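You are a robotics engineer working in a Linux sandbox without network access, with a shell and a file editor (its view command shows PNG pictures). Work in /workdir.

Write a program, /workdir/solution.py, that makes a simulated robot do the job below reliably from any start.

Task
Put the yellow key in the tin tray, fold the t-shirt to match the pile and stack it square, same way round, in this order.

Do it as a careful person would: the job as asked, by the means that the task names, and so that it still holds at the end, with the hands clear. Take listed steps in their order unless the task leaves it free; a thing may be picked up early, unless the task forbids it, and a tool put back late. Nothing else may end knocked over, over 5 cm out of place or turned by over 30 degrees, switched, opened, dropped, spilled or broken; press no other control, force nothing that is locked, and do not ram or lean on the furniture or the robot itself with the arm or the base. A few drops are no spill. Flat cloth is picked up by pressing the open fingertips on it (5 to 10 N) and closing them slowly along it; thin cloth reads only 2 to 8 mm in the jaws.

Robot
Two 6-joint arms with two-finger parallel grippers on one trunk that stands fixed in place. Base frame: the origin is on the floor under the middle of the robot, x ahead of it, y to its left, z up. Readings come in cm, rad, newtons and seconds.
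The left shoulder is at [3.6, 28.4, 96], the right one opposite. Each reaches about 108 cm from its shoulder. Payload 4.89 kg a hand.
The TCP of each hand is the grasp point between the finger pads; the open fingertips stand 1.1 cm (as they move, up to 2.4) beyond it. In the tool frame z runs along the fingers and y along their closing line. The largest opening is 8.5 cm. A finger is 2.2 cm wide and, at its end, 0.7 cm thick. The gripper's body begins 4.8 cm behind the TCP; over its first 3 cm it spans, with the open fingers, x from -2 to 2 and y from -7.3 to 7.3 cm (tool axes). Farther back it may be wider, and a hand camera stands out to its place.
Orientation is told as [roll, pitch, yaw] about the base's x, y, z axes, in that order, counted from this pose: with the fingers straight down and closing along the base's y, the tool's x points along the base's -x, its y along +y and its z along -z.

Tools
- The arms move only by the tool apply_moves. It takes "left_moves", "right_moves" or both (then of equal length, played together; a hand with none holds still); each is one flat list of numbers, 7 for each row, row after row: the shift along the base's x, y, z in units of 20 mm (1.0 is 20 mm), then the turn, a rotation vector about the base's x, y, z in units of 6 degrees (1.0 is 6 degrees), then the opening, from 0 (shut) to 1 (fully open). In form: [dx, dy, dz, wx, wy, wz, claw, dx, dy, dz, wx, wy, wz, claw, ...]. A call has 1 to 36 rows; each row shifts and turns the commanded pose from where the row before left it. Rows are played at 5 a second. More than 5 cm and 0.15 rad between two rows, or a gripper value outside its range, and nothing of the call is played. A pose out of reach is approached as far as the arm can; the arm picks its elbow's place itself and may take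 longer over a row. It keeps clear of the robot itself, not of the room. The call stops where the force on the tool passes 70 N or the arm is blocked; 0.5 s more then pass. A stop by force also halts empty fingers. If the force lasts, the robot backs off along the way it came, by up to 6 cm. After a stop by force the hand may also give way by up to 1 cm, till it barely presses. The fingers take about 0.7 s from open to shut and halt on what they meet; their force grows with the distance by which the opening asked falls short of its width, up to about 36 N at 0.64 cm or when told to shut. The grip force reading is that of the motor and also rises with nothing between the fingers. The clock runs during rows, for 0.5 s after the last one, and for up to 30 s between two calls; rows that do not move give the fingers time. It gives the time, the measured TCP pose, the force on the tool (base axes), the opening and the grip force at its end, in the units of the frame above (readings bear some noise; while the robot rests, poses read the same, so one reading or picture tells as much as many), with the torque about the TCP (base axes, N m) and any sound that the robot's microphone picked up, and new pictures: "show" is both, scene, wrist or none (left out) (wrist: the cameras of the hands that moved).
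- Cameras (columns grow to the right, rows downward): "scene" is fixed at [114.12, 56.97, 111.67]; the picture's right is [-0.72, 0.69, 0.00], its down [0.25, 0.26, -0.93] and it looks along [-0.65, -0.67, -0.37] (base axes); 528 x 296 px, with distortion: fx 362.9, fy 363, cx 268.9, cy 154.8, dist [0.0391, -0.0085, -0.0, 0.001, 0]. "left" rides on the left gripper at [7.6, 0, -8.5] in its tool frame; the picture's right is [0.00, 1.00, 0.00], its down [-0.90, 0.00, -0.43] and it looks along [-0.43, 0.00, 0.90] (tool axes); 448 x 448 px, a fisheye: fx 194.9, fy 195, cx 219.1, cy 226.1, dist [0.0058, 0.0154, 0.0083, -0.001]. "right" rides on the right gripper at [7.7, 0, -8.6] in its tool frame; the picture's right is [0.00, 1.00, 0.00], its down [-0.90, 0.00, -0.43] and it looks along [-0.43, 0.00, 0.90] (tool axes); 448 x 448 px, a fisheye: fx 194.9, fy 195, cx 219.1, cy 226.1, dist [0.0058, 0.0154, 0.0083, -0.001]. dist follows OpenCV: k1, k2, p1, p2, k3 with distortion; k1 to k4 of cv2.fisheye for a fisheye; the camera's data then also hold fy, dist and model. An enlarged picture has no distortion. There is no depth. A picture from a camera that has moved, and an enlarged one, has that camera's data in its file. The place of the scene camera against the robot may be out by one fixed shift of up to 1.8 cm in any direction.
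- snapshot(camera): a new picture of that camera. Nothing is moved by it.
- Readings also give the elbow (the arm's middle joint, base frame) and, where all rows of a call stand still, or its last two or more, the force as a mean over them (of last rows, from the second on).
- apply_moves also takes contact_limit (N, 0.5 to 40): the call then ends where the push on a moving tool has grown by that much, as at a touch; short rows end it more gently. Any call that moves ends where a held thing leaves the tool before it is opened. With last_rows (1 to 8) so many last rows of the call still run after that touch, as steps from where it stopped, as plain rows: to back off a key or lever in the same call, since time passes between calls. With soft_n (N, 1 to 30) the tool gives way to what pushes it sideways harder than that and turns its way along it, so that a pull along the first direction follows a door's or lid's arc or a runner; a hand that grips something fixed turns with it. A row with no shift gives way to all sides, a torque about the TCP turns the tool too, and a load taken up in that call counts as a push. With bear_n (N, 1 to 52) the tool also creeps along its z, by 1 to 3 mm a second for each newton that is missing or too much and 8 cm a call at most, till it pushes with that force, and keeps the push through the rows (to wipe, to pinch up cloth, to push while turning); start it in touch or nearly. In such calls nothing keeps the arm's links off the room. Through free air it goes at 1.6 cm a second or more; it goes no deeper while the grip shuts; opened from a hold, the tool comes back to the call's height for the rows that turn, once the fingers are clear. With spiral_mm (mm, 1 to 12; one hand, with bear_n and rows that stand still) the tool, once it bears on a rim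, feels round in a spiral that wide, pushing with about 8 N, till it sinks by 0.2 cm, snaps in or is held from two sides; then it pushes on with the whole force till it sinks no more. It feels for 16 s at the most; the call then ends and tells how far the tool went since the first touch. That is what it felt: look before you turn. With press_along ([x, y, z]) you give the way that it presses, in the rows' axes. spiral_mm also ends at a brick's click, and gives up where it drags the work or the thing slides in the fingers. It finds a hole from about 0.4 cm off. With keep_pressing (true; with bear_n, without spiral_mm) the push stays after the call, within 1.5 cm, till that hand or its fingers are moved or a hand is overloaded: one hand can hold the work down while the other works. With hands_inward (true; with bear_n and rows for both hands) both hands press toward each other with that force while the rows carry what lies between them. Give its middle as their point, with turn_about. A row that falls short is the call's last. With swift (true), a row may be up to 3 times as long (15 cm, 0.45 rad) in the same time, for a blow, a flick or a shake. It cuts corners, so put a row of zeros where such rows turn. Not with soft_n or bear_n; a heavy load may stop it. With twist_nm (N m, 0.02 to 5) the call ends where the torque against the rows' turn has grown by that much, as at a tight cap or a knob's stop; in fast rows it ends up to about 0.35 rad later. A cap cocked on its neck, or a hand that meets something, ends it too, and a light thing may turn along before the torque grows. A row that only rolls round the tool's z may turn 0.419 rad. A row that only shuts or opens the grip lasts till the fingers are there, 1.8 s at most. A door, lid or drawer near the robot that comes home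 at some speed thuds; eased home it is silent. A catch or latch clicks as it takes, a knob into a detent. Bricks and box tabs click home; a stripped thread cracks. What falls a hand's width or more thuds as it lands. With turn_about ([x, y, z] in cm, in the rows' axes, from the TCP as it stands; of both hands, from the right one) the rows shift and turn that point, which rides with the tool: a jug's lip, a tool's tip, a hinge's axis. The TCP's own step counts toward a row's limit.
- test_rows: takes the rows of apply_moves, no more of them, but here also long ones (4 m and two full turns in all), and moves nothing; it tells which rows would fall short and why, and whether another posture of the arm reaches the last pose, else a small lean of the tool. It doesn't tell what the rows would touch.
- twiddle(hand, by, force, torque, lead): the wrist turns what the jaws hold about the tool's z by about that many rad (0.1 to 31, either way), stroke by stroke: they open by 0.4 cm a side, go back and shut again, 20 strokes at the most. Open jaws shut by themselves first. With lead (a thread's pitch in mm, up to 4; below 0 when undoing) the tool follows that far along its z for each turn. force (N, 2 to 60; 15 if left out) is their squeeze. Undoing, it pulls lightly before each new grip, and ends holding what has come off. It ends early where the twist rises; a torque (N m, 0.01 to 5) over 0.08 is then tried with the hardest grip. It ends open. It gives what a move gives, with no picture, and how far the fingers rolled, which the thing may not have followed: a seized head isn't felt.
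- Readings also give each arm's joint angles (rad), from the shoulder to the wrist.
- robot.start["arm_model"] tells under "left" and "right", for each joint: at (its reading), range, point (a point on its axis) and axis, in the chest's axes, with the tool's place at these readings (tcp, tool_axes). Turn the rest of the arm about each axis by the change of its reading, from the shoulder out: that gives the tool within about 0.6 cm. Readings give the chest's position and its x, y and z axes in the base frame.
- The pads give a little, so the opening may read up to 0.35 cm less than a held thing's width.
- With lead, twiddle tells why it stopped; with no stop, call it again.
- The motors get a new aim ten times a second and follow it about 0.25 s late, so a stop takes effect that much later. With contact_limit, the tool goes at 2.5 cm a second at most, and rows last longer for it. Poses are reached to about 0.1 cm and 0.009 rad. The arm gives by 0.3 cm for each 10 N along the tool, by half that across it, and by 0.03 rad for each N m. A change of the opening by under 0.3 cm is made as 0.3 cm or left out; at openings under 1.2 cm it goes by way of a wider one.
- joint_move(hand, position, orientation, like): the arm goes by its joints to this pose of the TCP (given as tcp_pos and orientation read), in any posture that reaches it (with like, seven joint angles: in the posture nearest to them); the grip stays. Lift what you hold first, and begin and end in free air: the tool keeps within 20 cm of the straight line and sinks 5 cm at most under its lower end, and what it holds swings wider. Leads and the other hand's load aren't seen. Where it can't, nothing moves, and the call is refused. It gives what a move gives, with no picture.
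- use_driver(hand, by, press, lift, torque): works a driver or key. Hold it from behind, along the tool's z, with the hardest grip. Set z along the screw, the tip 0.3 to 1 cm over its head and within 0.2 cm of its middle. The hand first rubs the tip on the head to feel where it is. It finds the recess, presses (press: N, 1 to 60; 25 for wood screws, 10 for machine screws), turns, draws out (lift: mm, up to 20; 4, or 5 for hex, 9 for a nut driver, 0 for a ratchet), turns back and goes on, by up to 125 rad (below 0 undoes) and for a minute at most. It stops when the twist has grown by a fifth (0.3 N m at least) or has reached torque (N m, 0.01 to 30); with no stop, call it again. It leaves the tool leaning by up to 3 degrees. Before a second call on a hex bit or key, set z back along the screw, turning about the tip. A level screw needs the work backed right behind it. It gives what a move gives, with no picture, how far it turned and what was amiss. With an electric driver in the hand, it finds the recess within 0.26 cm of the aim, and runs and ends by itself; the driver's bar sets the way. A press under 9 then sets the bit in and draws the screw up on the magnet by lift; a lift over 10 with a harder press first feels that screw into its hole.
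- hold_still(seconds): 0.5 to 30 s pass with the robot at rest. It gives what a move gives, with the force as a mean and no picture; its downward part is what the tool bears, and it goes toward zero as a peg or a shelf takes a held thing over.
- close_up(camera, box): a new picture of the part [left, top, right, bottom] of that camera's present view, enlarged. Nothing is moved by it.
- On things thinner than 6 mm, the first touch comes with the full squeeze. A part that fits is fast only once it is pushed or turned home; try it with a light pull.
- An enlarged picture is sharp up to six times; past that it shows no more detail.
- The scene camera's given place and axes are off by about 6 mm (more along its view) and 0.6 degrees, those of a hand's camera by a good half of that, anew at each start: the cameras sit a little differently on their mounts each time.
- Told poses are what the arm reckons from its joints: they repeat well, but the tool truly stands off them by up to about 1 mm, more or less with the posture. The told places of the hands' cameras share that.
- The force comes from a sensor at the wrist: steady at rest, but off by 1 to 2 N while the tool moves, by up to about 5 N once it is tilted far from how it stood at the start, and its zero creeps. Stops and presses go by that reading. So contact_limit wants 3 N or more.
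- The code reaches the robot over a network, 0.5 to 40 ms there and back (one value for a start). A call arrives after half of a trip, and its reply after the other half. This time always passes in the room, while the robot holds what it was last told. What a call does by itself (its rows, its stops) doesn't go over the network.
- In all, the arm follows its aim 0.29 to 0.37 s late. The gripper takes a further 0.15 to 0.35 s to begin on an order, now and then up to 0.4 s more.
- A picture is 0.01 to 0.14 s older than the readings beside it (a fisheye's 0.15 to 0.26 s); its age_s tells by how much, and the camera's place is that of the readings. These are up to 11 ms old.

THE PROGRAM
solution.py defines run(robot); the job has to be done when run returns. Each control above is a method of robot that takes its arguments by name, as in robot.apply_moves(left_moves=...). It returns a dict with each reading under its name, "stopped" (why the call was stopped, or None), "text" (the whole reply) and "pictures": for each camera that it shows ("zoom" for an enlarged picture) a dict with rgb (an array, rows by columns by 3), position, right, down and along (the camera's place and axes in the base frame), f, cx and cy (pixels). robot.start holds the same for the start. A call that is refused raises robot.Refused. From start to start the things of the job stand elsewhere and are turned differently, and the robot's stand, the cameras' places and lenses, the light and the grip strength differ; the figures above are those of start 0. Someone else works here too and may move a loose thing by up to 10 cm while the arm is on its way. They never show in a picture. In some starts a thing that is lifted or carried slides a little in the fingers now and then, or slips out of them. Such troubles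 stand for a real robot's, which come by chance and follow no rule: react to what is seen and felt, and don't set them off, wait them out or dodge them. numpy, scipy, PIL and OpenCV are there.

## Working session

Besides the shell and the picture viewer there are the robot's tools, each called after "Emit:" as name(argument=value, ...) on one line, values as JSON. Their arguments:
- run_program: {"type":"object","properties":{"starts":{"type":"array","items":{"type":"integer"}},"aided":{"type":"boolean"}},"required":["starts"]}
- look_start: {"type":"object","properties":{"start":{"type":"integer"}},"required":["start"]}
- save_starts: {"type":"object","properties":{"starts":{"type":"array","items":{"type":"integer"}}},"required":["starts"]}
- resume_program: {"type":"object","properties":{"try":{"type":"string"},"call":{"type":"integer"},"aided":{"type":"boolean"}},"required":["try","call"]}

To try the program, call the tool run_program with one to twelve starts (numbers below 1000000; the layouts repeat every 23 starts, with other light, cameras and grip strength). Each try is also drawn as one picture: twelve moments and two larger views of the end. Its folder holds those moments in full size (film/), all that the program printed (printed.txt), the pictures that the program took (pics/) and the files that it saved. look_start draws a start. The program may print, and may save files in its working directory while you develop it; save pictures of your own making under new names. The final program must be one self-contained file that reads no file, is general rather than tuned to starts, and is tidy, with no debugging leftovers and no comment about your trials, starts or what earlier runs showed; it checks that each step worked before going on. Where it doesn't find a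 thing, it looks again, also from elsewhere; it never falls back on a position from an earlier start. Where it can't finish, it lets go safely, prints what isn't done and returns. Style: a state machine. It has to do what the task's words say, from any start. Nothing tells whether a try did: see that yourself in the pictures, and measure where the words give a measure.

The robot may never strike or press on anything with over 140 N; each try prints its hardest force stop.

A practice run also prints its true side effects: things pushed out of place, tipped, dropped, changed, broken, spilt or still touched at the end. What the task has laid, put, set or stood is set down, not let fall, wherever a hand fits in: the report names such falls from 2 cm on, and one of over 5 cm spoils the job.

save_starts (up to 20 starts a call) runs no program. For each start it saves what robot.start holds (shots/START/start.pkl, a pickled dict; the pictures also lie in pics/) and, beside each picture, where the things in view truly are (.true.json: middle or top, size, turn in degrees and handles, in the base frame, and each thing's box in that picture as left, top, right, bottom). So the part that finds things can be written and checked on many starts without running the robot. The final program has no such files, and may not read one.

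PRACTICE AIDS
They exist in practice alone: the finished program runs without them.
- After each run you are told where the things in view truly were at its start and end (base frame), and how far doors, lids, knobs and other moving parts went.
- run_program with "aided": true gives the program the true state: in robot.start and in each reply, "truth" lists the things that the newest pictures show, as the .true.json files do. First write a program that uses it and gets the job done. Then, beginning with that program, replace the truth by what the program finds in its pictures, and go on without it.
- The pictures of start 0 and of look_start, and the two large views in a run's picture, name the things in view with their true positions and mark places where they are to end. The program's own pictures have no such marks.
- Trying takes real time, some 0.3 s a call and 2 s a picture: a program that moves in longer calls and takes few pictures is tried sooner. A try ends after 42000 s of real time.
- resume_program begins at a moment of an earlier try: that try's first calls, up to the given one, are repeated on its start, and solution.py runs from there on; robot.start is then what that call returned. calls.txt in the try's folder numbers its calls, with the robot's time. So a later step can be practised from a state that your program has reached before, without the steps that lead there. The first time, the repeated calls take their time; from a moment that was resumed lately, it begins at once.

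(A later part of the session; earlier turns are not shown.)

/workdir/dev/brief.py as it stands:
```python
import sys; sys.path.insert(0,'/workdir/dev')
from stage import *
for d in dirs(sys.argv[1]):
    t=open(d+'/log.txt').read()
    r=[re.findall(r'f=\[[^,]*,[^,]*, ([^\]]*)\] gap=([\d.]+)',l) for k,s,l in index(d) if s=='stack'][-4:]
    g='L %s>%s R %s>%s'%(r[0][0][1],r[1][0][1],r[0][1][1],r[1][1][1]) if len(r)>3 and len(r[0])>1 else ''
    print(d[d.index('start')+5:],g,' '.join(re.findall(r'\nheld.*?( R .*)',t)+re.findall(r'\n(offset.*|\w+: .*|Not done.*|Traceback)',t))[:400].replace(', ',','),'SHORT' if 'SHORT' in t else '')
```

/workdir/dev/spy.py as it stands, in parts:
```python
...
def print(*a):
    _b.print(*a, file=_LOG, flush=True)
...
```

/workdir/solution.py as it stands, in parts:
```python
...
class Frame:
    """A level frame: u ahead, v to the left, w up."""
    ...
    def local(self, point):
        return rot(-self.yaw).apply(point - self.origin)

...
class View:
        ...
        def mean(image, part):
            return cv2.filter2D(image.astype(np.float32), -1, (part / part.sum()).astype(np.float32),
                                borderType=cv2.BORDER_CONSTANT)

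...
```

View /workdir/view/c.png

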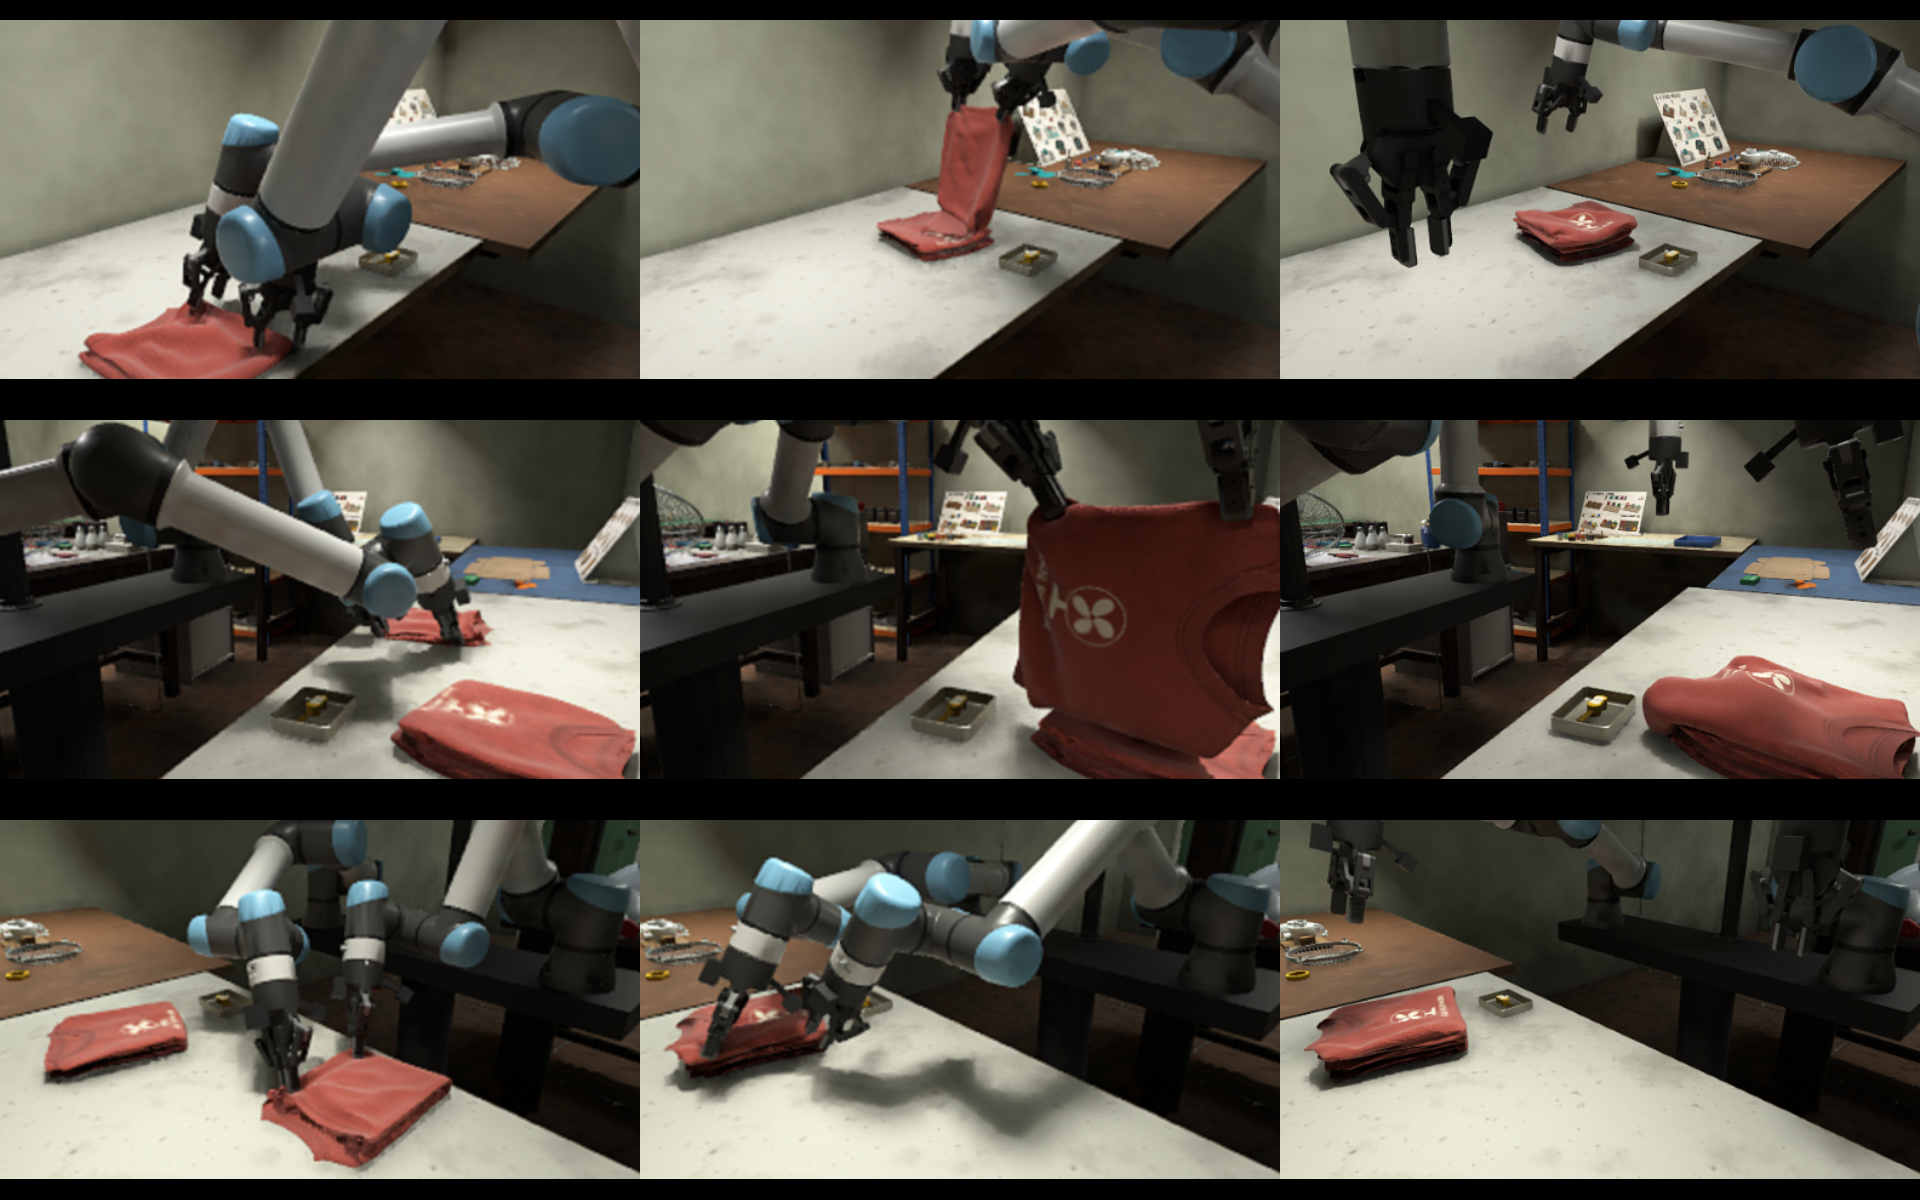

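```bash
cd /workdir; cat dev/spy.py; cat dev/stage.py; cat build.sh; grep -n "TRUTH" runs/033_start54/log.txt | cut -c1-700; sed -n '/STATE see_packet/,$p' runs/033_start54/log.txt | cut -c1-230 | head -60
```

```text
import time as _time, traceback as _tb, builtins as _b
_LOG = None
def print(*a):
    _b.print(*a, file=_LOG, flush=True)
class Spy:
    """Development only: logs every call and takes scene pictures while cloth is held."""
    def __init__(s, robot):
        s.r = robot; s.start = robot.start; s.Refused = robot.Refused; s.n = 0
    def __getattr__(s, k): return getattr(s.r, k)
    def apply_moves(s, **kw):
        t = _time.time(); hands = [h for h in HANDS if h + '_moves' in kw]
        held = any(kw[h + '_moves'][-1] == 0 for h in hands)
        if held and SHOTS: kw['show'] = 'both'
        rep = s.r.apply_moves(**kw); s.n += 1
        print(f"  #{s.n} t={rep['time']:.1f} real={_time.time()-t:.0f} " + ' | '.join(f"{h[0]} {np.round(rep[h+'_tcp_pos'],1).tolist()} o={np.round(np.degrees(rep[h+'_orientation'])).astype(int).tolist()} f={rep[h+'_wrist_force']} gap={rep[h+'_finger_gap']} gf={rep[h+'_finger_force']}" for h in hands), ('STOP ' + str(rep['stopped'])[:90]) if rep['stopped'] else '', 'SHORT ' + ' '.join(l for l in rep['text'].split('\n') if 'short' in l)[:260] if 'short' in rep['text'] else '', 'PIC' if rep.get('pictures') else '')
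        for t in rep.get('truth', []) if rep.get('pictures') else []:
            if t['name'] == 'red t-shirt': print('   top_z', t['top_z'], 'c', t['centre'])
        return rep
    def snapshot(s, **kw):
        s.n += 1
        print(f'  #{s.n} snapshot PIC')
        return s.r.snapshot(**kw)
SHOTS = False
MEASURE = True
PAT = 0
_JOBS = []
_init = Job.__init__
def _init2(self, robot):
    _init(self, robot); _JOBS.append(self)
Job.__init__ = _init2
TOFILE = True
_run = run
def run(robot):
    global _LOG
    if TOFILE: _LOG = open('log.txt', 'w')
    P = VARIANTS.get(round(robot.start['left_tcp_pos'][0], 2), {}); globals().update(P)
    print(P)
    try:
        _run(Spy(robot))
        if MEASURE:
            job = _JOBS[-1]; job.misses = 0
            print('STATE measure 0')
            for v in (11.5, -11.5, 0):
                job.look(right=job.pile.at(-4, v, 26 if v else 30))
                for t in job.arms.now.get('truth', []) if v == 0 else []:
                    print('TRUTH', t)
            if PAT and not job.undone:
                arms = job.arms; pile = job.pile.moved(w=0.8)
                def show(name):
                    job.look(right=job.pile.at(-4, 0, 30))
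                    print('AFTER', name, [t for t in arms.now.get('truth', []) if t['name'] == 'red t-shirt'])
                def go(*ps, **kw):
                    arms.travel(*[{'right': Goal(pile.at(*p), rot(pile.yaw), 8.5)} for p in ps], **kw)
                for v in (5, -5):
                    go((-9.5, v, 7)); go((-9.5, v, PAT), (-9.5, v, PAT), step=1.5); go((-9.5, v, 7))
                show('pat')
                for v in (5, -5):
                    go((0, v, 7)); go((-1, v, PAT + 0.3), (-14.5, v, PAT + 0.3), step=2); go((-15, v, 7))
                show('stroke')
    except Exception:
        print(_tb.format_exc()); _b.print('CRASH')
"""Rectified pictures of a stage, for all starts of a run."""
import sys, glob, os, re, json, numpy as np, cv2
sys.path.insert(0,'/workdir'); sys.path.insert(0,'/workdir/dev')
from geo import *; from strip import shirt
from layouts import pile
def pl(n): return {0:(91.4,-22.3,-2),14:(93.5,-16.5,17)}.get(n%23,pile(n%23))
def index(d):
    """[(picture number, state, log line)]"""
    nums=sorted({int(os.path.basename(f)[:3]) for f in glob.glob(d+'/pics/*.png')})[1:]
    L=open(d+'/log.txt').read().split('\n'); out=[]; cur=None
    if any(' PIC' in l for l in L):
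        for l in L:
            if l.startswith('STATE'): cur=l.split()[1]
            if l.startswith('  #') and ' PIC' in l and len(out)<len(nums): out.append((nums[len(out)],cur,l))
        return out
    rows=[]
    for l in L:
        if l.startswith('STATE'): cur=l.split()[1]
        if l.startswith('  #'): rows.append((cur,l))
    k=0
    from scipy.spatial.transform import Rotation as R
    for n in nums:
        for j in range(k,len(rows)):
            ok=False
            for h,p,o in re.findall(r'([lr]) (\[[^\]]*\]) o=(\[[^\]]*\])',rows[j][1]):
                f=f"{d}/pics/{n:03d}_{'left' if h=='l' else 'right'}.json"
                if os.path.exists(f):
                    c=np.array(eval(p))+R.from_euler('xyz',eval(o),degrees=True).apply([-7.6,0,8.5])
                    ok|=np.linalg.norm(c-json.load(open(f))['position'])<0.45
            if ok: out.append((n,*rows[j])); k=j+1; break
    return out
def pics(d,state,cam):
    return [f for f in (f'{d}/pics/{k:03d}_{cam}.png' for k,s,_ in index(d) if s==state) if os.path.exists(f)]
def dirs(run): return sorted(glob.glob(f'runs/{run}_start*'),key=lambda d:int(d.split('start')[1]))
def sheet(ims,cols,out='view/a.png'):
    cols=min(cols,len(ims))
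    while len(ims)%cols: ims.append(ims[0]*0)
    Image.fromarray(np.vstack([np.hstack(ims[i:i+cols]) for i in range(0,len(ims),cols)])).save(out)
def label(im,t):
    im=np.ascontiguousarray(im); cv2.putText(im,str(t),(22,30),0,0.55,(0,0,0),2); return im
if __name__=='__main__':
    run,kind=sys.argv[1:3]; ims=[]
    for d in dirs(run):
        n=int(d.split('start')[1])
        if kind=='strip':
            f=pics(d,'see_strip','left')
            if f: o,y=shirt(n); ims.append(label(ortho_frame(load(f[-1]),74.5,o,y,-4,54,-17,17,0.15),n))
        if kind=='packet':
            f=pics(d,'see_packet','left'); m=re.search(r'packet Frame\(origin=array\(\[([^\]]*)\]\), yaw=(?:np.float64\()?([-\d.e]+)',open(d+'/log.txt').read())
            if f and m: ims.append(label(ortho_frame(load(f[0]),74.8,[float(x) for x in m.group(1).split(',')],float(m.group(2)),-16,16,-16,16,0.11),n))
    sheet(ims,6 if kind=='strip' else 5,sys.argv[3] if len(sys.argv)>3 else 'view/a.png')
cd /workdir
if [ "$1" = dev ]; then cat src/a_head.py src/b_see.py src/c_move.py src/d_job.py dev/spy.py dev/variants.py > solution.py
else cat src/a_head.py src/b_see.py src/c_move.py src/d_job.py | grep -v '# DEV$' > solution.py; fi
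if [ -n "$2" ]; then cat dev/exp.py dev/$2.py >> solution.py; fi
100:TRUTH {'name': 'yellow key', 'centre': [64.9, -11.8, 75.3], 'size': [2.0, 7.8, 1.7], 'yaw': -2.0, 'tilt': 3, 'foot_top_z': [74.3, 76.4]}
101:TRUTH {'name': 'key tray', 'top': [65.0, -12.0, 74.4], 'size': [10.4, 7.9], 'yaw': -90.0}
102:TRUTH {'name': 'red t-shirt', 'centre': [89.3, -9.1, 79.3], 'corners': [[103.2, -1.5, 79.7], [83.0, 3.6, 79.7], [76.1, -14.5, 80.1], [96.5, -22.7, 78.9]], 'top_z': 82.2, 'own_corners': [[101.6, -7.6, 78.6], [97.2, -16.4, 78.3], [91.8, -6.4, 78.2], [92.4, -13.7, 79.0]], 'lies_open': 0.29, 'neck': [101.3, -12.4, 78.8]}
103:TRUTH {'name': 'folded red t-shirt', 'centre': [89.7, -9.4, 77.1], 'size': [21.5, 24.4, 2.1], 'yaw': -106.0, 'tilt': 0, 'foot_top_z': [76.1, 78.1]}
104:TRUTH {'name': 'folded red t-shirt', 'centre': [89.3, -10.3, 75.0], 'size': [21.5, 24.4, 2.1], 'yaw': -108.0, 'tilt': 0, 'foot_top_z': [73.8, 76.2]}
105:TRUTH {'name': 'tin tray', 'centre': [65.0, -12.0, 75.1], 'size': [11.0, 8.5, 2.2], 'yaw': -90.0, 'tilt': 0, 'foot_top_z': [74.0, 76.2]}
STATE see_packet 81.5
  #36 t=85.2 real=10 l [76.8, 34.4, 97.2] o=[0, -10, 0] f=[-0.1, 0.6, -0.2] gap=8.52 gf=0.1 | r [93.1, -8.3, 100.3] o=[4, -14, -1] f=[-0.4, 0.9, -0.1] gap=8.48 gf=0.1   PIC
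   top_z 77.5 c [69.4, 34.5, 75.1]
packet Frame(origin=array([69.60685092, 34.66875855, 74.15221059]), yaw=np.float64(0.3489718914918965)) [24.8 21.4] pile Frame(origin=array([88.93305962, -9.48650326, 77.45221059]), yaw=np.float64(-15.84549828643049))
STATE stack 85.2
  #37 t=87.1 real=4 l [59.8, 25.0, 85.7] o=[8, -8, -36] f=[0.2, 0.6, 0.3] gap=5.04 gf=0.1   
  #38 t=89.5 real=7 r [76.2, 25.4, 85.7] o=[7, -14, 3] f=[0.5, 0.2, -0.1] gap=5.04 gf=0.0   
  #39 t=90.6 real=13 l [59.8, 25.0, 78.7] o=[7, -8, -36] f=[-0.5, 0.8, 0.0] gap=5.04 gf=0.1 | r [76.2, 25.4, 78.7] o=[7, -14, 3] f=[0.0, 0.6, 0.0] gap=5.04 gf=0.0   
  #40 t=92.4 real=76 l [59.8, 25.1, 76.6] o=[7, -8, -35] f=[-0.9, 0.9, 2.4] gap=5.04 gf=0.5 STOP stopped in row 7 (left hand): the force on the tool changed by as much as was asked; the c  
  #41 t=94.1 real=94 r [76.2, 25.4, 76.9] o=[7, -14, 3] f=[0.2, -0.2, 2.0] gap=5.04 gf=0.7 STOP stopped in row 6 (right hand): the force on the tool changed by as much as was asked; the   
  #42 t=97.2 real=203 l [59.9, 25.0, 76.8] o=[28, -7, -38] f=[1.8, 2.3, 3.1] gap=0.72 gf=20.6 | r [76.2, 25.3, 77.0] o=[28, -12, -1] f=[-2.1, -0.9, 3.0] gap=0.72 gf=15.3   
held [[-8.9, -8.9, 0.5], [7.0, -8.3, 0.8]] R 9.6 start -12.0 height 24.4 end 8.4
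  #43 t=100.5 real=195 l [59.2, 34.1, 104.3] o=[0, -35, 0] f=[1.8, 1.6, -1.2] gap=0.68 gf=19.4 | r [75.5, 33.0, 104.2] o=[30, -27, -7] f=[-2.0, 0.8, -0.6] gap=0.68 gf=13.2   
  #44 t=107.2 real=297 l [76.8, -18.3, 104.6] o=[0, -35, -16] f=[0.4, 0.9, -0.4] gap=0.68 gf=19.4 | r [93.3, -22.9, 105.0] o=[10, -6, -16] f=[-1.6, 1.1, -0.5] gap=0.68 gf=13.0   
  #45 t=111.6 real=230 l [83.3, 2.2, 81.8] o=[-35, 0, 19] f=[1.1, -2.5, 0.1] gap=0.68 gf=19.1 | r [97.2, -4.9, 82.1] o=[13, -30, -29] f=[-2.6, 0.3, 2.7] gap=0.68 gf=13.1   
laid [np.float64(8.5), np.float64(6.8)] [0.68, 0.68]
rise [0.1 0.1]
  #46 t=113.3 real=103 l [84.7, 7.6, 81.8] o=[-35, 0, 19] f=[-4.6, 1.5, -1.7] gap=2.64 gf=0.0 | r [98.8, 0.2, 81.9] o=[13, -30, -29] f=[2.8, -3.1, 2.1] gap=2.68 gf=0.4   
  #47 t=114.3 real=47 l [82.7, 7.5, 88.9] o=[-35, 0, 19] f=[-2.3, 1.9, -0.2] gap=2.64 gf=0.1 | r [96.8, 0.2, 88.7] o=[13, -30, -29] f=[0.9, -1.8, -1.5] gap=2.68 gf=0.2   
  #48 t=117.2 real=24 l [56.0, 47.8, 100.5] o=[0, 0, 0] f=[0.0, 0.3, -0.5] gap=2.68 gf=0.0   
STATE see_stack 117.2
  #49 t=119.2 real=6 r [93.8, -8.4, 100.3] o=[0, -18, 0] f=[0.2, 0.0, 0.2] gap=8.52 gf=0.0   PIC
   top_z 82.2 c [89.3, -9.1, 79.3]
offset 0.9 outline [[-10.8, 12.2], [-10.2, 10.6]]
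STATE measure 0
  #50 t=121.1 real=5 r [96.6, 2.4, 96.1] o=[9, -30, -3] f=[0.4, 0.4, 0.4] gap=8.52 gf=0.1   PIC
   top_z 82.2 c [89.3, -9.1, 79.3]
  #51 t=123.3 real=7 r [91.0, -19.5, 96.4] o=[0, -10, 0] f=[-0.2, 0.8, 0.8] gap=8.52 gf=0.0   PIC
   top_z 82.2 c [89.3, -9.1, 79.3]
  #52 t=125.2 real=5 r [93.8, -8.4, 100.4] o=[0, -18, 0] f=[0.3, 0.0, -0.1] gap=8.52 gf=0.2   PIC
   top_z 82.2 c [89.3, -9.1, 79.3]
TRUTH {'name': 'yellow key', 'centre': [64.9, -11.8, 75.3], 'size': [2.0, 7.8, 1.7], 'yaw': -2.0, 'tilt': 3, 'foot_top_z': [74.3, 76.4]}
TRUTH {'name': 'key tray', 'top': [65.0, -12.0, 74.4], 'size': [10.4, 7.9], 'yaw': -90.0}
TRUTH {'name': 'red t-shirt', 'centre': [89.3, -9.1, 79.3], 'corners': [[103.2, -1.5, 79.7], [83.0, 3.6, 79.7], [76.1, -14.5, 80.1], [96.5, -22.7, 78.9]], 'top_z': 82.2, 'own_corners': [[101.6, -7.6, 78.6], [97.2, -16.4, 78.3], [9
TRUTH {'name': 'folded red t-shirt', 'centre': [89.7, -9.4, 77.1], 'size': [21.5, 24.4, 2.1], 'yaw': -106.0, 'tilt': 0, 'foot_top_z': [76.1, 78.1]}
TRUTH {'name': 'folded red t-shirt', 'centre': [89.3, -10.3, 75.0], 'size': [21.5, 24.4, 2.1], 'yaw': -108.0, 'tilt': 0, 'foot_top_z': [73.8, 76.2]}
TRUTH {'name': 'tin tray', 'centre': [65.0, -12.0, 75.1], 'size': [11.0, 8.5, 2.2], 'yaw': -90.0, 'tilt': 0, 'foot_top_z': [74.0, 76.2]}
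```

```bash
cd /workdir; for r in 030 031 032 033; do echo == $r; python3 dev/brief.py $r 2>&1 | cut -c1-170; done; cat dev/variants.py | head -60
```

```text
== 030
23   R 9.2 start -11.0 height 24.4 end 8.4 take_key: the key is not in the fingers offset -1.3 outline [[-10.4,12.0],[-10.4,10.4]] 
24   R 9.5 start -11.0 height 24.4 end 8.4 offset -0.3 outline [[-12.6,11.2],[-10.6,11.0]] 
25   R 9.2 start -11.0 height 24.4 end 8.4 see_strip: the shirt is not where it was see_strip: the shirt is not where it was offset -0.7 outline [[-11.8,11.4],[-10.4,10.0
26   R 10.0 start -11.0 height 24.4 end 8.4 offset -1.3 outline [[-11.4,11.4],[-10.4,9.6]] 
28   R 9.8 start -11.0 height 24.4 end 8.4 offset 1.7 outline [[-11.2,11.2],[-9.0,11.2]] 
32   R 10.1 start -11.0 height 24.4 end 8.4 offset 0.6 outline [[-11.0,11.4],[-9.0,11.2]] 
36   R 8.9 start -9.75 height 25.65 end 8.4 offset -0.8 outline [[-12.8,10.2],[-11.2,9.6]] 
37   R 9.9 start -11.0 height 24.4 end 8.4 offset -0.5 outline [[-11.6,12.4],[-10.8,9.4]] 
46   R 8.8 start -11.0 height 24.4 end 8.4 offset 1.3 outline [[-12.0,11.8],[-11.0,11.4]] 
47   R 9.8 start -11.0 height 24.4 end 8.4 offset 0.3 outline [[-13.6,10.2],[-9.8,10.4]] 
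49   R 9.4 start -11.0 height 24.4 end 8.4 offset 0.4 outline [[-11.6,11.2],[-10.6,10.4]] 
70   R 9.5 start -11.0 height 24.4 end 8.4 take_key: the key is not in the fingers offset 0.2 outline [[-13.4,10.4],[-10.0,10.4]] 
== 031
24   R 8.7 start -11.0 height 24.4 end 8.4 offset 1.2 outline [[-10.6,12.2],[-11.0,11.4]] 
27   R 10.2 start -11.0 height 24.4 end 8.4 offset -0.1 outline [[-11.2,11.2],[-10.2,10.0]] 
31   R 8.7 start -11.0 height 24.4 end 8.4 offset 2.6 outline [[-10.6,12.8],[-9.2,11.8]] see_stack: the shirt does not lie square on the pile offset 2.9 outline [[-9.2,12
33   R 9.2 start -11.0 height 24.4 end 8.4 survey: the key is not in view offset -0.4 outline [[-10.4,12.4],[-10.8,9.4]] 
34   R 9.0 start -11.0 height 24.4 end 8.4 offset 2.1 outline [[-10.6,11.6],[-9.6,12.2]] 
36   R 9.1 start -9.0 height 26.4 end 8.4 offset -0.5 outline [[-11.4,11.2],[-11.8,10.0]] 
38   R 9.6 start -11.0 height 24.4 end 8.4 offset 0.8 outline [[-11.0,11.8],[-10.0,11.4]] 
40   R 8.3 start -6.75 height 26.9 end 8.4 offset 1.8 outline [[-12.0,10.8],[-11.0,12.0]] 
41   R 9.4 start -9.5 height 25.9 end 8.4 offset 0.9 outline [[-11.2,11.8],[-11.0,11.6]] 
45   R 9.0 start -11.0 height 24.4 end 8.4 offset -0.7 outline [[-11.8,11.5],[-10.8,9.4]] 
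47   R 9.0 start -11.0 height 24.4 end 8.4 offset 1.1 outline [[-10.6,11.6],[-10.4,11.6]] 
93  survey: the shirt is not in view survey: the shirt is not in view survey: the shirt is not in view survey: the shirt is not in view survey: the shirt is not in view s
== 032
30   R 10.0 start -12.0 height 24.4 end 8.4 take_key: the key is not in the fingers offset -0.3 outline [[-11.2,11.6],[-10.0,10.8]] 
31   R 9.6 start -12.0 height 24.4 end 8.4 offset 2.2 outline [[-11.2,12.4],[-9.2,12.4]] 
33   R 10.1 start -12.0 height 24.4 end 8.4 offset -0.6 outline [[-10.4,11.8],[-11.2,9.8]] 
34   R 9.3 start -12.0 height 24.4 end 8.4 put_key: the key has slipped out of the fingers offset 1.5 outline [[-10.4,11.6],[-9.8,12.6]] 
40   R 8.6 start -6.8 height 26.9 end 8.4 offset 1.1 outline [[-12.2,9.8],[-11.0,11.0]] 
41   R 9.9 start -9.5 height 25.9 end 8.4 take_key: the key is not in the fingers offset -0.3 outline [[-11.2,11.6],[-12.6,10.8]] 
43   R 9.9 start -12.0 height 24.4 end 8.4 offset 0.1 outline [[-10.8,12.0],[-10.0,10.2]] 
44   R 9.0 start -11.2 height 24.4 end 8.4 offset 1.7 outline [[-10.8,11.6],[-11.2,10.8]] 
51   R 9.6 start -12.0 height 24.4 end 8.4 take_key: the key is not in the fingers offset 0.7 outline [[-11.6,10.8],[-9.6,10.4]] 
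59   R 10.3 start -9.8 height 25.6 end 8.4 offset -0.1 outline [[-11.6,11.4],[-10.2,10.4]] 
60   R 9.7 start -11.2 height 24.4 end 8.4 offset 0.1 outline [[-11.6,11.8],[-10.4,10.2]] 
93   R 8.8 start -12.0 height 24.4 end 8.4 offset 0.3 outline [[-11.2,11.8],[-10.8,10.8]] 
== 033
48   R 10.0 start -12.0 height 24.4 end 8.4 offset 0.1 outline [[-11.6,11.4],[-9.8,10.4]] 
50   R 9.4 start -12.0 height 24.4 end 8.4 offset 0.8 outline [[-11.6,12.0],[-10.2,10.8]] 
54   R 9.6 start -12.0 height 24.4 end 8.4 offset 0.9 outline [[-10.8,12.2],[-10.2,10.6]] 
57   R 10.8 start -12.0 height 24.4 end 8.4 fold_hem: a hand did not get where it was sent offset -1.2 outline [[-10.4,11.4],[-10.8,10.0]] 
58   R 9.5 start -12.0 height 24.4 end 8.4 take_key: the key is not in the fingers offset 0.2 outline [[-10.4,12.4],[-10.2,10.6]] 
61   R 9.4 start -12.0 height 24.4 end 8.4 take_key: the key is not in the fingers offset 0.9 outline [[-10.4,12.0],[-9.8,10.2]] 
63   R 9.3 start -6.8 height 26.9 end 8.4 offset 0.9 outline [[-12.2,11.2],[-11.0,11.2]] 
64   R 9.7 start -9.0 height 26.4 end 8.4 offset 0.4 outline [[-10.4,12.0],[-11.6,10.2]] 
65   R 9.4 start -12.0 height 24.4 end 8.4 offset 0.2 outline [[-10.6,12.2],[-10.6,10.2]] 
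67   R 9.3 start -10.5 height 24.9 end 8.4 offset -0.2 outline [[-11.0,11.8],[-12.0,10.6]] 
68   R 9.5 start -11.8 height 24.4 end 8.4 offset -0.3 outline [[-10.4,12.4],[-11.0,9.8]] 
69   R 10.1 start -12.0 height 24.4 end 8.4 offset 1.4 outline [[-10.4,12.0],[-9.2,11.2]] 
_K = {0: 52.24, 1: 58.86, 2: 58.89, 3: 64.94, 4: 52.18, 5: 51.52, 6: 71.66, 7: 62.47, 8: 54.27, 9: 56.26, 10: 52.04, 11: 58.61, 12: 55.62, 13: 59.6, 14: 54.5, 15: 52.9, 16: 70.47, 17: 59.05, 18: 69.14, 19: 63.41, 20: 51.1, 21: 57.36, 22: 54.62}
VARIANTS = {_K[s]: v for ss, v in [] for s in ss}
```

```bash
cd /workdir; cat > dev/gaps.py <<'EOF'
"""Grip thickness, camera errors and outcome for logged runs."""
import sys, glob, re, numpy as np
sys.path.insert(0,'/workdir')
import solution as S
rows=[]
for run in sys.argv[1:]:
  for d in sorted(glob.glob(f'runs/{run}_start*'),key=lambda d:int(d.split('start')[1])):
    n=int(d.split('start')[1]); t=open(d+'/log.txt').read()
    if 'STATE stack' not in t or '\noffset' not in t: continue
    s=t[t.rindex('STATE see_packet'):]
    m=re.findall(r'Frame\(origin=array\(\[(.*?)\]\), yaw=np.float64\((.*?)\)\)',s)
    pk,pl=[S.Frame(np.array(a.split(','),float),float(b)) for a,b in m[:2]]
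    lines=s.split('\n'); k=[i for i,l in enumerate(lines) if l.startswith('held')][0]
    g=lambda l:re.findall(r'gap=([\d.]+)',l)
    o=eval(re.findall(r'outline (.*)',s)[0])
    ro=re.findall(r'\| r \[.*?\] o=(\[.*?\])',t[t.rindex('STATE fold_hem'):t.rindex('STATE see_packet')])[-1]
    out=f"{run} {n:3d} L{n%23:2d} packet {pk.origin[0]:.1f} {pk.origin[1]:.1f} {pk.yaw:5.1f} hem-o {ro:16s} gaps {' '.join(g(lines[k-1]))} > {' '.join(g(lines[k+2]))} u {o[0]}"
    T=[eval(x) for x in re.findall(r'TRUTH (.*)',t)]
    if T:
        p=max((x for x in T if x['name'].startswith('folded')),key=lambda x:x['centre'][2]); sh=[x for x in T if x['name']=='red t-shirt'][0]
        tp=S.Frame(np.array(p['centre']),p['yaw']+90)
        c=eval(re.findall(r'top_z \S+ c (\[.*\])',s)[0])
        el=-pk.local(np.array(c))[0]; er=tp.local(pl.origin)[0]
        cu=tp.local(np.array(sh['corners']))[:,0]
        out+=f" eL {el:.1f} eR {er:.1f} centre {tp.local(np.array(sh['centre']))[0]:.1f} neck {tp.local(np.array(sh['neck']))[0]:.1f} box {cu.min():.1f} {cu.max():.1f} hem {tp.local(np.array(sh['own_corners'][2:]))[:,0].round(1)}"
        rows.append((int(run),el,er,tp.local(np.array(sh['centre']))[0],tp.local(np.array(sh['neck']))[0],np.mean(o[0])))
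    print(out)
r=np.array(rows)
runs=sorted(set(r[:,0])); A=np.c_[r[:,1],r[:,2],np.array([r[:,0]==x for x in runs]).T]
for k,name in ((3,'centre'),(4,'neck'),(5,'outline')):
    x=np.linalg.lstsq(A,r[:,k],rcond=None)[0]; x0=np.linalg.lstsq(A[:,2:],r[:,k],rcond=None)[0]
    print(name,x.round(2),'std',np.std(r[:,k]-A[:,2:]@x0).round(2),'->',np.std(r[:,k]-A@x).round(2))
print(r[:,1:3].mean(0),r[:,1:3].std(0))
EOF
python3 dev/gaps.py 030 031 032 033
```

```text
030  23 L 0 packet 69.8 20.4   5.4 hem-o [-4, -9, 98]     gaps 0.69 0.69 > 0.59 0.69 u [-10.4, 12.0] eL 0.8 eR -0.1 centre -0.2 neck 12.1 box -11.4 11.4 hem [2.4 3.2]
030  24 L 1 packet 64.9 20.6  -3.9 hem-o [13, -8, 89]     gaps 0.73 0.48 > 0.68 0.44 u [-12.6, 11.2] eL 0.5 eR -0.2 centre -1.8 neck 10.9 box -14.0 10.2 hem [-2.3  1.9]
030  25 L 2 packet 65.1 31.5   0.7 hem-o [-5, -18, 97]    gaps 0.77 0.48 > 0.7 0.48 u [-11.8, 11.4] eL 0.9 eR -0.7 centre -1.5 neck 10.0 box -10.6 11.0 hem [-0.9  1.9]
030  26 L 3 packet 69.0 39.2   3.2 hem-o [-31, -33, 110]  gaps 0.72 0.72 > 0.64 0.6 u [-11.4, 11.4] eL 0.3 eR -0.4 centre -1.0 neck 11.2 box -12.3 11.1 hem [-1.1  2.7]
030  28 L 5 packet 70.3 37.2  -0.1 hem-o [-24, -28, 103]  gaps 0.67 0.45 > 0.67 0.45 u [-11.2, 11.2] eL 0.7 eR -0.1 centre -1.1 neck 11.3 box -10.3 10.1 hem [0.1 4.4]
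030  32 L 9 packet 65.2 32.7   0.6 hem-o [-5, -23, 96]    gaps 0.76 0.72 > 0.65 0.65 u [-11.0, 11.4] eL 0.6 eR -0.3 centre -0.3 neck 11.7 box -11.4 10.7 hem [2.7 4.7]
030  36 L13 packet 75.9 24.7   2.0 hem-o [-14, -25, 101]  gaps 0.72 0.69 > 0.63 0.63 u [-12.8, 10.2] eL 0.7 eR -0.7 centre -2.5 neck 9.3 box -13.6 8.9 hem [-0.8  0.2]
030  37 L14 packet 74.3 34.0  -0.0 hem-o [-33, -30, 108]  gaps 0.64 0.56 > 0.43 0.52 u [-11.6, 12.4] eL 0.0 eR -0.1 centre -0.5 neck 12.0 box -13.2 11.2 hem [0.5 4.1]
030  46 L 0 packet 70.7 22.3   5.9 hem-o [-6, -16, 101]   gaps 0.72 0.72 > 0.68 0.68 u [-12.0, 11.8] eL 0.8 eR -0.6 centre -1.2 neck 11.0 box -10.9 10.6 hem [0.2 1.6]
030  47 L 1 packet 65.3 19.3  -2.0 hem-o [13, -8, 89]     gaps 0.7 0.47 > 0.66 0.47 u [-13.6, 10.2] eL 1.0 eR -0.4 centre -2.7 neck 10.0 box -14.4 10.4 hem [-0.1  1. ]
030  49 L 3 packet 69.1 38.5   4.7 hem-o [-29, -25, 107]  gaps 0.81 0.67 > 0.75 0.64 u [-11.6, 11.2] eL 0.6 eR -0.5 centre -1.2 neck 10.2 box -10.5 11.1 hem [-0.3  2.4]
030  70 L 1 packet 65.5 20.2  -2.1 hem-o [13, -11, 91]    gaps 0.76 0.67 > 0.71 0.63 u [-13.4, 10.4] eL 0.8 eR -0.3 centre -2.3 neck 10.8 box -14.5 10.7 hem [-2.8  1.8]
031  24 L 1 packet 65.2 20.8   0.2 hem-o [9, -8, 90]      gaps 0.73 0.79 > 0.68 0.77 u [-10.6, 12.2] eL 0.7 eR -0.1 centre 0.2 neck 12.5 box -10.5 10.5 hem [2.7 3.5]
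031  27 L 4 packet 64.8 20.2   2.3 hem-o [9, -11, 94]     gaps 0.65 0.49 > 0.59 0.43 u [-11.2, 11.2] eL 0.9 eR -0.1 centre -0.8 neck 11.7 box -10.2 10.9 hem [0.8 3.3]
031  31 L 8 packet 70.2 33.8  -0.1 hem-o [-19, -25, 101]  gaps 0.73 0.59 > 0.68 0.55 u [-10.6, 12.8] eL 0.5 eR 0.1 centre 0.4 neck 12.1 box -10.5 12.2 hem [-0.2  5. ]
031  33 L10 packet 69.1 26.4   2.7 hem-o [-5, -22, 98]    gaps 0.82 0.74 > 0.7 0.7 u [-10.4, 12.4] eL 0.6 eR 0.0 centre 0.1 neck 12.4 box -11.0 10.8 hem [2.8 4.1]
031  34 L11 packet 64.8 28.9   1.4 hem-o [-4, -11, 94]    gaps 0.77 0.88 > 0.67 0.83 u [-10.6, 11.6] eL 0.3 eR -0.3 centre 0.1 neck 12.0 box -9.5 11.6 hem [1.6 5.3]
031  36 L13 packet 75.7 23.5   3.2 hem-o [-17, -16, 99]   gaps 0.69 0.72 > 0.63 0.72 u [-11.4, 11.2] eL 0.7 eR -0.7 centre -1.0 neck 10.5 box -11.7 10.7 hem [1.  1.5]
031  38 L15 packet 66.2 25.4   3.0 hem-o [0, -10, 94]     gaps 0.64 0.67 > 0.48 0.64 u [-11.0, 11.8] eL 1.0 eR -0.5 centre -0.6 neck 11.1 box -10.6 11.0 hem [1.4 3.3]
031  40 L17 packet 66.0 20.0   2.7 hem-o [12, -15, 93]    gaps 0.76 0.99 > 0.68 0.99 u [-12.0, 10.8] eL 1.0 eR -0.4 centre -1.2 neck 10.8 box -11.7 9.1 hem [2.7 2.4]
031  41 L18 packet 65.5 17.9   4.5 hem-o [8, -10, 95]     gaps 0.68 0.87 > 0.61 0.84 u [-11.2, 11.8] eL 0.8 eR -0.4 centre -0.4 neck 11.9 box -11.2 10.8 hem [3.8 4.1]
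031  45 L22 packet 64.2 21.0   5.7 hem-o [7, -14, 98]     gaps 0.73 0.68 > 0.57 0.59 u [-11.8, 11.5] eL 0.8 eR -0.7 centre -1.2 neck 11.2 box -12.8 10.2 hem [0.4 3. ]
031  47 L 1 packet 65.4 19.8  -0.6 hem-o [9, -4, 89]      gaps 0.66 0.82 > 0.62 0.74 u [-10.6, 11.6] eL 1.0 eR -0.4 centre -0.4 neck 11.8 box -10.7 10.4 hem [1.9 2.9]
032  30 L 7 packet 65.2 26.9   0.8 hem-o [1, -12, 92]     gaps 0.68 0.76 > 0.65 0.68 u [-11.2, 11.6] eL 0.6 eR -0.2 centre -0.7 neck 11.8 box -11.6 10.8 hem [1.3 3.8]
032  31 L 8 packet 70.2 33.3  -0.4 hem-o [-17, -22, 99]   gaps 0.64 0.55 > 0.59 0.53 u [-11.2, 12.4] eL 0.6 eR 0.1 centre 0.1 neck 12.0 box -12.2 13.0 hem [1.1 4.7]
032  33 L10 packet 69.9 24.9   1.2 hem-o [-5, -18, 97]    gaps 0.7 0.74 > 0.66 0.7 u [-10.4, 11.8] eL 0.7 eR 0.1 centre -0.1 neck 12.2 box -11.4 11.1 hem [1.5 3.8]
032  34 L11 packet 64.7 28.8   3.1 hem-o [-3, -11, 94]    gaps 0.67 0.99 > 0.64 0.96 u [-10.4, 11.6] eL 0.3 eR -0.3 centre 0.1 neck 12.1 box -11.0 10.9 hem [2.7 4.7]
032  40 L17 packet 66.2 19.6   1.1 hem-o [9, -8, 92]      gaps 0.72 0.91 > 0.68 0.84 u [-12.2, 9.8] eL 1.0 eR -0.4 centre -2.3 neck 9.7 box -11.4 9.2 hem [-0.5  1.1]
032  41 L18 packet 64.9 16.8   6.3 hem-o [9, -7, 94]      gaps 0.72 0.95 > 0.49 0.91 u [-11.2, 11.6] eL 0.5 eR -0.4 centre -0.9 neck 11.6 box -10.6 9.3 hem [2.4 2.7]
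032  43 L20 packet 70.1 22.3   8.6 hem-o [-10, -10, 103]  gaps 0.64 0.69 > 0.6 0.64 u [-10.8, 12.0] eL 0.7 eR -0.2 centre -0.4 neck 11.6 box -11.5 12.2 hem [1.4 3. ]
032  44 L21 packet 65.2 25.8   0.4 hem-o [1, -8, 91]      gaps 0.73 0.88 > 0.68 0.88 u [-10.8, 11.6] eL 0.8 eR -0.2 centre -0.4 neck 12.0 box -10.5 11.1 hem [0.8 3.9]
032  51 L 5 packet 70.5 38.7   3.6 hem-o [-36, -30, 112]  gaps 0.63 0.48 > 0.59 0.48 u [-11.6, 10.8] eL 0.6 eR -0.8 centre -1.3 neck 10.6 box -11.7 11.6 hem [-0.4  2.5]
032  59 L13 packet 75.1 22.4   1.7 hem-o [-16, -14, 96]   gaps 0.52 0.49 > 0.43 0.43 u [-11.6, 11.4] eL 0.6 eR -0.2 centre -1.1 neck 11.7 box -11.3 10.3 hem [2.5 3.9]
032  60 L14 packet 76.0 33.5   0.3 hem-o [-29, -31, 107]  gaps 0.67 0.61 > 0.61 0.48 u [-11.6, 11.8] eL 0.9 eR 0.1 centre -1.1 neck 10.6 box -13.0 12.8 hem [-1.1  2.4]
032  93 L 1 packet 65.6 19.3  -2.3 hem-o [9, -8, 92]      gaps 0.76 0.85 > 0.72 0.79 u [-11.2, 11.8] eL 0.8 eR -0.5 centre -0.6 neck 11.9 box -10.5 10.8 hem [2.2 3.2]
033  48 L 2 packet 65.2 32.3   0.6 hem-o [-5, -18, 96]    gaps 0.67 0.6 > 0.65 0.55 u [-11.6, 11.4] eL 1.0 eR -0.4 centre -1.1 neck 11.1 box -10.4 11.9 hem [0.4 2.5]
033  50 L 4 packet 65.2 20.6  -0.7 hem-o [9, -12, 92]     gaps 0.72 0.72 > 0.68 0.68 u [-11.6, 12.0] eL 0.7 eR -0.5 centre -0.7 neck 12.0 box -10.8 11.5 hem [1.9 3.4]
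033  54 L 8 packet 69.6 34.7   0.3 hem-o [-18, -26, 100]  gaps 0.72 0.72 > 0.68 0.68 u [-10.8, 12.2] eL 0.2 eR -0.7 centre -0.5 neck 12.0 box -11.7 10.8 hem [1.2 3.8]
033  57 L11 packet 58.8 27.8   7.6 hem-o [4, -5, 98]      gaps 0.6 0.85 > 0.52 0.72 u [-10.4, 11.4] eL -0.4 eR -0.2 centre 0.9 neck 10.3 box -9.6 10.8 hem [-0.1  1.6]
033  58 L12 packet 65.4 35.2   1.7 hem-o [-11, -24, 102]  gaps 0.8 0.68 > 0.72 0.47 u [-10.4, 12.4] eL 0.5 eR -0.2 centre 0.1 neck 12.4 box -10.1 13.0 hem [2.6 4.1]
033  61 L15 packet 64.6 26.3   2.4 hem-o [0, -14, 95]     gaps 0.72 0.68 > 0.65 0.65 u [-10.4, 12.0] eL 0.2 eR -0.3 centre 0.1 neck 12.3 box -9.9 11.6 hem [1.3 4.6]
033  63 L17 packet 66.0 19.5   0.7 hem-o [9, -12, 92]     gaps 0.68 0.76 > 0.61 0.72 u [-12.2, 11.2] eL 0.9 eR -0.4 centre -1.4 neck 10.6 box -11.0 10.9 hem [1.3 1.3]
033  64 L18 packet 64.8 17.5   5.8 hem-o [8, -6, 97]      gaps 0.72 0.81 > 0.64 0.72 u [-10.4, 12.0] eL 0.8 eR 0.2 centre -0.3 neck 12.0 box -9.8 10.7 hem [2.7 2.3]
033  65 L19 packet 66.3 25.1   1.3 hem-o [4, -16, 94]     gaps 0.71 0.71 > 0.68 0.68 u [-10.6, 12.2] eL 1.0 eR -0.6 centre -0.5 neck 11.8 box -10.1 11.3 hem [1.9 1.7]
033  67 L21 packet 65.9 24.1   1.0 hem-o [5, -16, 92]     gaps 0.8 0.68 > 0.72 0.68 u [-11.0, 11.8] eL 0.7 eR -0.1 centre -0.6 neck 11.6 box -10.5 11.7 hem [-0.4  2.9]
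033  68 L22 packet 64.2 21.0   7.0 hem-o [4, -10, 98]     gaps 0.72 0.75 > 0.68 0.72 u [-10.4, 12.4] eL 0.4 eR -0.0 centre -0.1 neck 12.6 box -10.0 11.6 hem [1.7 3.8]
033  69 L 0 packet 69.4 19.9   2.8 hem-o [-5, -12, 99]    gaps 0.6 0.44 > 0.48 0.44 u [-10.4, 12.0] eL 0.3 eR 0.0 centre 0.7 neck 12.8 box -11.5 12.3 hem [1.4 4.8]
centre [-1.35  1.07 -0.1   0.9   0.47  0.71] std 0.68 -> 0.46
neck [-0.56  1.37 11.73 12.51 12.19 12.45] std 0.74 -> 0.62
outline [-0.7   0.82  0.4   1.13  0.85  1.12] std 0.56 -> 0.47
[ 0.64456101 -0.29986031] [0.29003185 0.25549152]
```

```bash
cd /workdir; cat >> dev/gaps.py <<'EOF'
EOF
python3 dev/gaps.py 030 031 032 033 > /tmp/gaps.txt; python3 - <<'EOF'
import re, numpy as np
R=[]
for l in open('/tmp/gaps.txt'):
    m=re.match(r'(\d+) +(\d+) L *(\d+) packet (\S+) (\S+) +(\S+) hem-o (\[.*?\]) +gaps (\S+) (\S+) > (\S+) (\S+) u (\[.*?\]) eL (\S+) eR (\S+) centre (\S+) neck (\S+) box (\S+) (\S+) hem \[(.*)\]',l)
    if m:
        g=m.groups(); R.append([int(g[0]),int(g[1]),float(g[8]),float(g[10]),float(g[14])+float(g[12])-float(g[13]),float(g[16])-float(g[14]),eval(g[6])[0],float(g[18].split()[0])-float(g[14]),float(g[18].split()[1])-float(g[14])])
R=np.array(R)
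for r in set(R[:,0]): R[R[:,0]==r,4]-=np.median(R[R[:,0]==r,4])
for r in R[np.argsort(R[:,2])]: print('%03d %3d gapR %.2f>%.2f centre resid %5.1f  near-from-centre %5.1f roll %4d hem %.1f %.1f'%tuple(r))
EOF
```

```text
033  69 gapR 0.44>0.44 centre resid   0.6  near-from-centre -12.2 roll   -5 hem 0.7 4.1
030  28 gapR 0.45>0.45 centre resid  -0.0  near-from-centre  -9.2 roll  -24 hem 1.2 5.5
030  47 gapR 0.47>0.47 centre resid  -1.0  near-from-centre -11.7 roll   13 hem 2.6 3.7
030  25 gapR 0.48>0.48 centre resid   0.4  near-from-centre  -9.1 roll   -5 hem 0.6 3.4
032  51 gapR 0.48>0.48 centre resid  -0.2  near-from-centre -10.4 roll  -36 hem 0.9 3.8
030  24 gapR 0.48>0.44 centre resid  -0.8  near-from-centre -12.2 roll   13 hem -0.5 3.7
032  59 gapR 0.49>0.43 centre resid  -0.6  near-from-centre -10.2 roll  -16 hem 3.6 5.0
031  27 gapR 0.49>0.43 centre resid  -0.5  near-from-centre  -9.4 roll    9 hem 1.6 4.1
032  31 gapR 0.55>0.53 centre resid   0.3  near-from-centre -12.3 roll  -17 hem 1.0 4.6
030  37 gapR 0.56>0.52 centre resid  -0.1  near-from-centre -12.7 roll  -33 hem 1.0 4.6
031  31 gapR 0.59>0.55 centre resid   0.1  near-from-centre -10.9 roll  -19 hem -0.6 4.6
033  48 gapR 0.60>0.55 centre resid  -0.2  near-from-centre  -9.3 roll   -5 hem 1.5 3.6
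032  60 gapR 0.61>0.48 centre resid  -0.6  near-from-centre -11.9 roll  -29 hem 0.0 3.5
031  38 gapR 0.67>0.64 centre resid   0.2  near-from-centre -10.0 roll    0 hem 2.0 3.9
030  70 gapR 0.67>0.63 centre resid  -0.9  near-from-centre -12.2 roll   13 hem -0.5 4.1
030  49 gapR 0.67>0.64 centre resid   0.2  near-from-centre  -9.3 roll  -29 hem 0.9 3.6
031  45 gapR 0.68>0.59 centre resid  -0.4  near-from-centre -11.6 roll    7 hem 1.6 4.2
033  58 gapR 0.68>0.47 centre resid   0.4  near-from-centre -10.2 roll  -11 hem 2.5 4.0
033  67 gapR 0.68>0.68 centre resid  -0.2  near-from-centre  -9.9 roll    5 hem 0.2 3.5
033  61 gapR 0.68>0.65 centre resid   0.2  near-from-centre -10.0 roll    0 hem 1.2 4.5
030  23 gapR 0.69>0.69 centre resid   1.0  near-from-centre -11.2 roll   -4 hem 2.6 3.4
030  36 gapR 0.69>0.63 centre resid  -0.8  near-from-centre -11.1 roll  -14 hem 1.7 2.7
032  43 gapR 0.69>0.64 centre resid   0.2  near-from-centre -11.1 roll  -10 hem 1.8 3.4
033  65 gapR 0.71>0.68 centre resid   0.7  near-from-centre  -9.6 roll    4 hem 2.4 2.2
030  26 gapR 0.72>0.60 centre resid   0.0  near-from-centre -11.3 roll  -31 hem -0.1 3.7
031  36 gapR 0.72>0.72 centre resid  -0.3  near-from-centre -10.7 roll  -17 hem 2.0 2.5
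030  46 gapR 0.72>0.68 centre resid   0.5  near-from-centre  -9.7 roll   -6 hem 1.4 2.8
030  32 gapR 0.72>0.65 centre resid   0.9  near-from-centre -11.1 roll   -5 hem 3.0 5.0
033  54 gapR 0.72>0.68 centre resid  -0.0  near-from-centre -11.2 roll  -18 hem 1.7 4.3
033  50 gapR 0.72>0.68 centre resid   0.1  near-from-centre -10.1 roll    9 hem 2.6 4.1
032  33 gapR 0.74>0.70 centre resid   0.2  near-from-centre -11.3 roll   -5 hem 1.6 3.9
031  33 gapR 0.74>0.70 centre resid   0.0  near-from-centre -11.1 roll   -5 hem 2.7 4.0
033  68 gapR 0.75>0.72 centre resid  -0.1  near-from-centre  -9.9 roll    4 hem 1.8 3.9
032  30 gapR 0.76>0.68 centre resid  -0.2  near-from-centre -10.9 roll    1 hem 2.0 4.5
033  63 gapR 0.76>0.72 centre resid  -0.5  near-from-centre  -9.6 roll    9 hem 2.7 2.7
031  24 gapR 0.79>0.77 centre resid   0.3  near-from-centre -10.7 roll    9 hem 2.5 3.3
033  64 gapR 0.81>0.72 centre resid  -0.1  near-from-centre  -9.5 roll    8 hem 3.0 2.6
031  47 gapR 0.82>0.74 centre resid   0.3  near-from-centre -10.3 roll    9 hem 2.3 3.3
033  57 gapR 0.85>0.72 centre resid   0.2  near-from-centre -10.5 roll    4 hem -1.0 0.7
032  93 gapR 0.85>0.79 centre resid   0.4  near-from-centre  -9.9 roll    9 hem 2.8 3.8
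031  41 gapR 0.87>0.84 centre resid   0.1  near-from-centre -10.8 roll    8 hem 4.2 4.5
032  44 gapR 0.88>0.88 centre resid   0.3  near-from-centre -10.1 roll    1 hem 1.2 4.3
031  34 gapR 0.88>0.83 centre resid   0.0  near-from-centre  -9.6 roll   -4 hem 1.5 5.2
032  40 gapR 0.91>0.84 centre resid  -1.2  near-from-centre  -9.1 roll    9 hem 1.8 3.4
032  41 gapR 0.95>0.91 centre resid  -0.3  near-from-centre  -9.7 roll    9 hem 3.3 3.6
031  40 gapR 0.99>0.99 centre resid  -0.5  near-from-centre -10.5 roll   12 hem 3.9 3.6
032  34 gapR 0.99>0.96 centre resid   0.4  near-from-centre -11.1 roll   -3 hem 2.6 4.6
```

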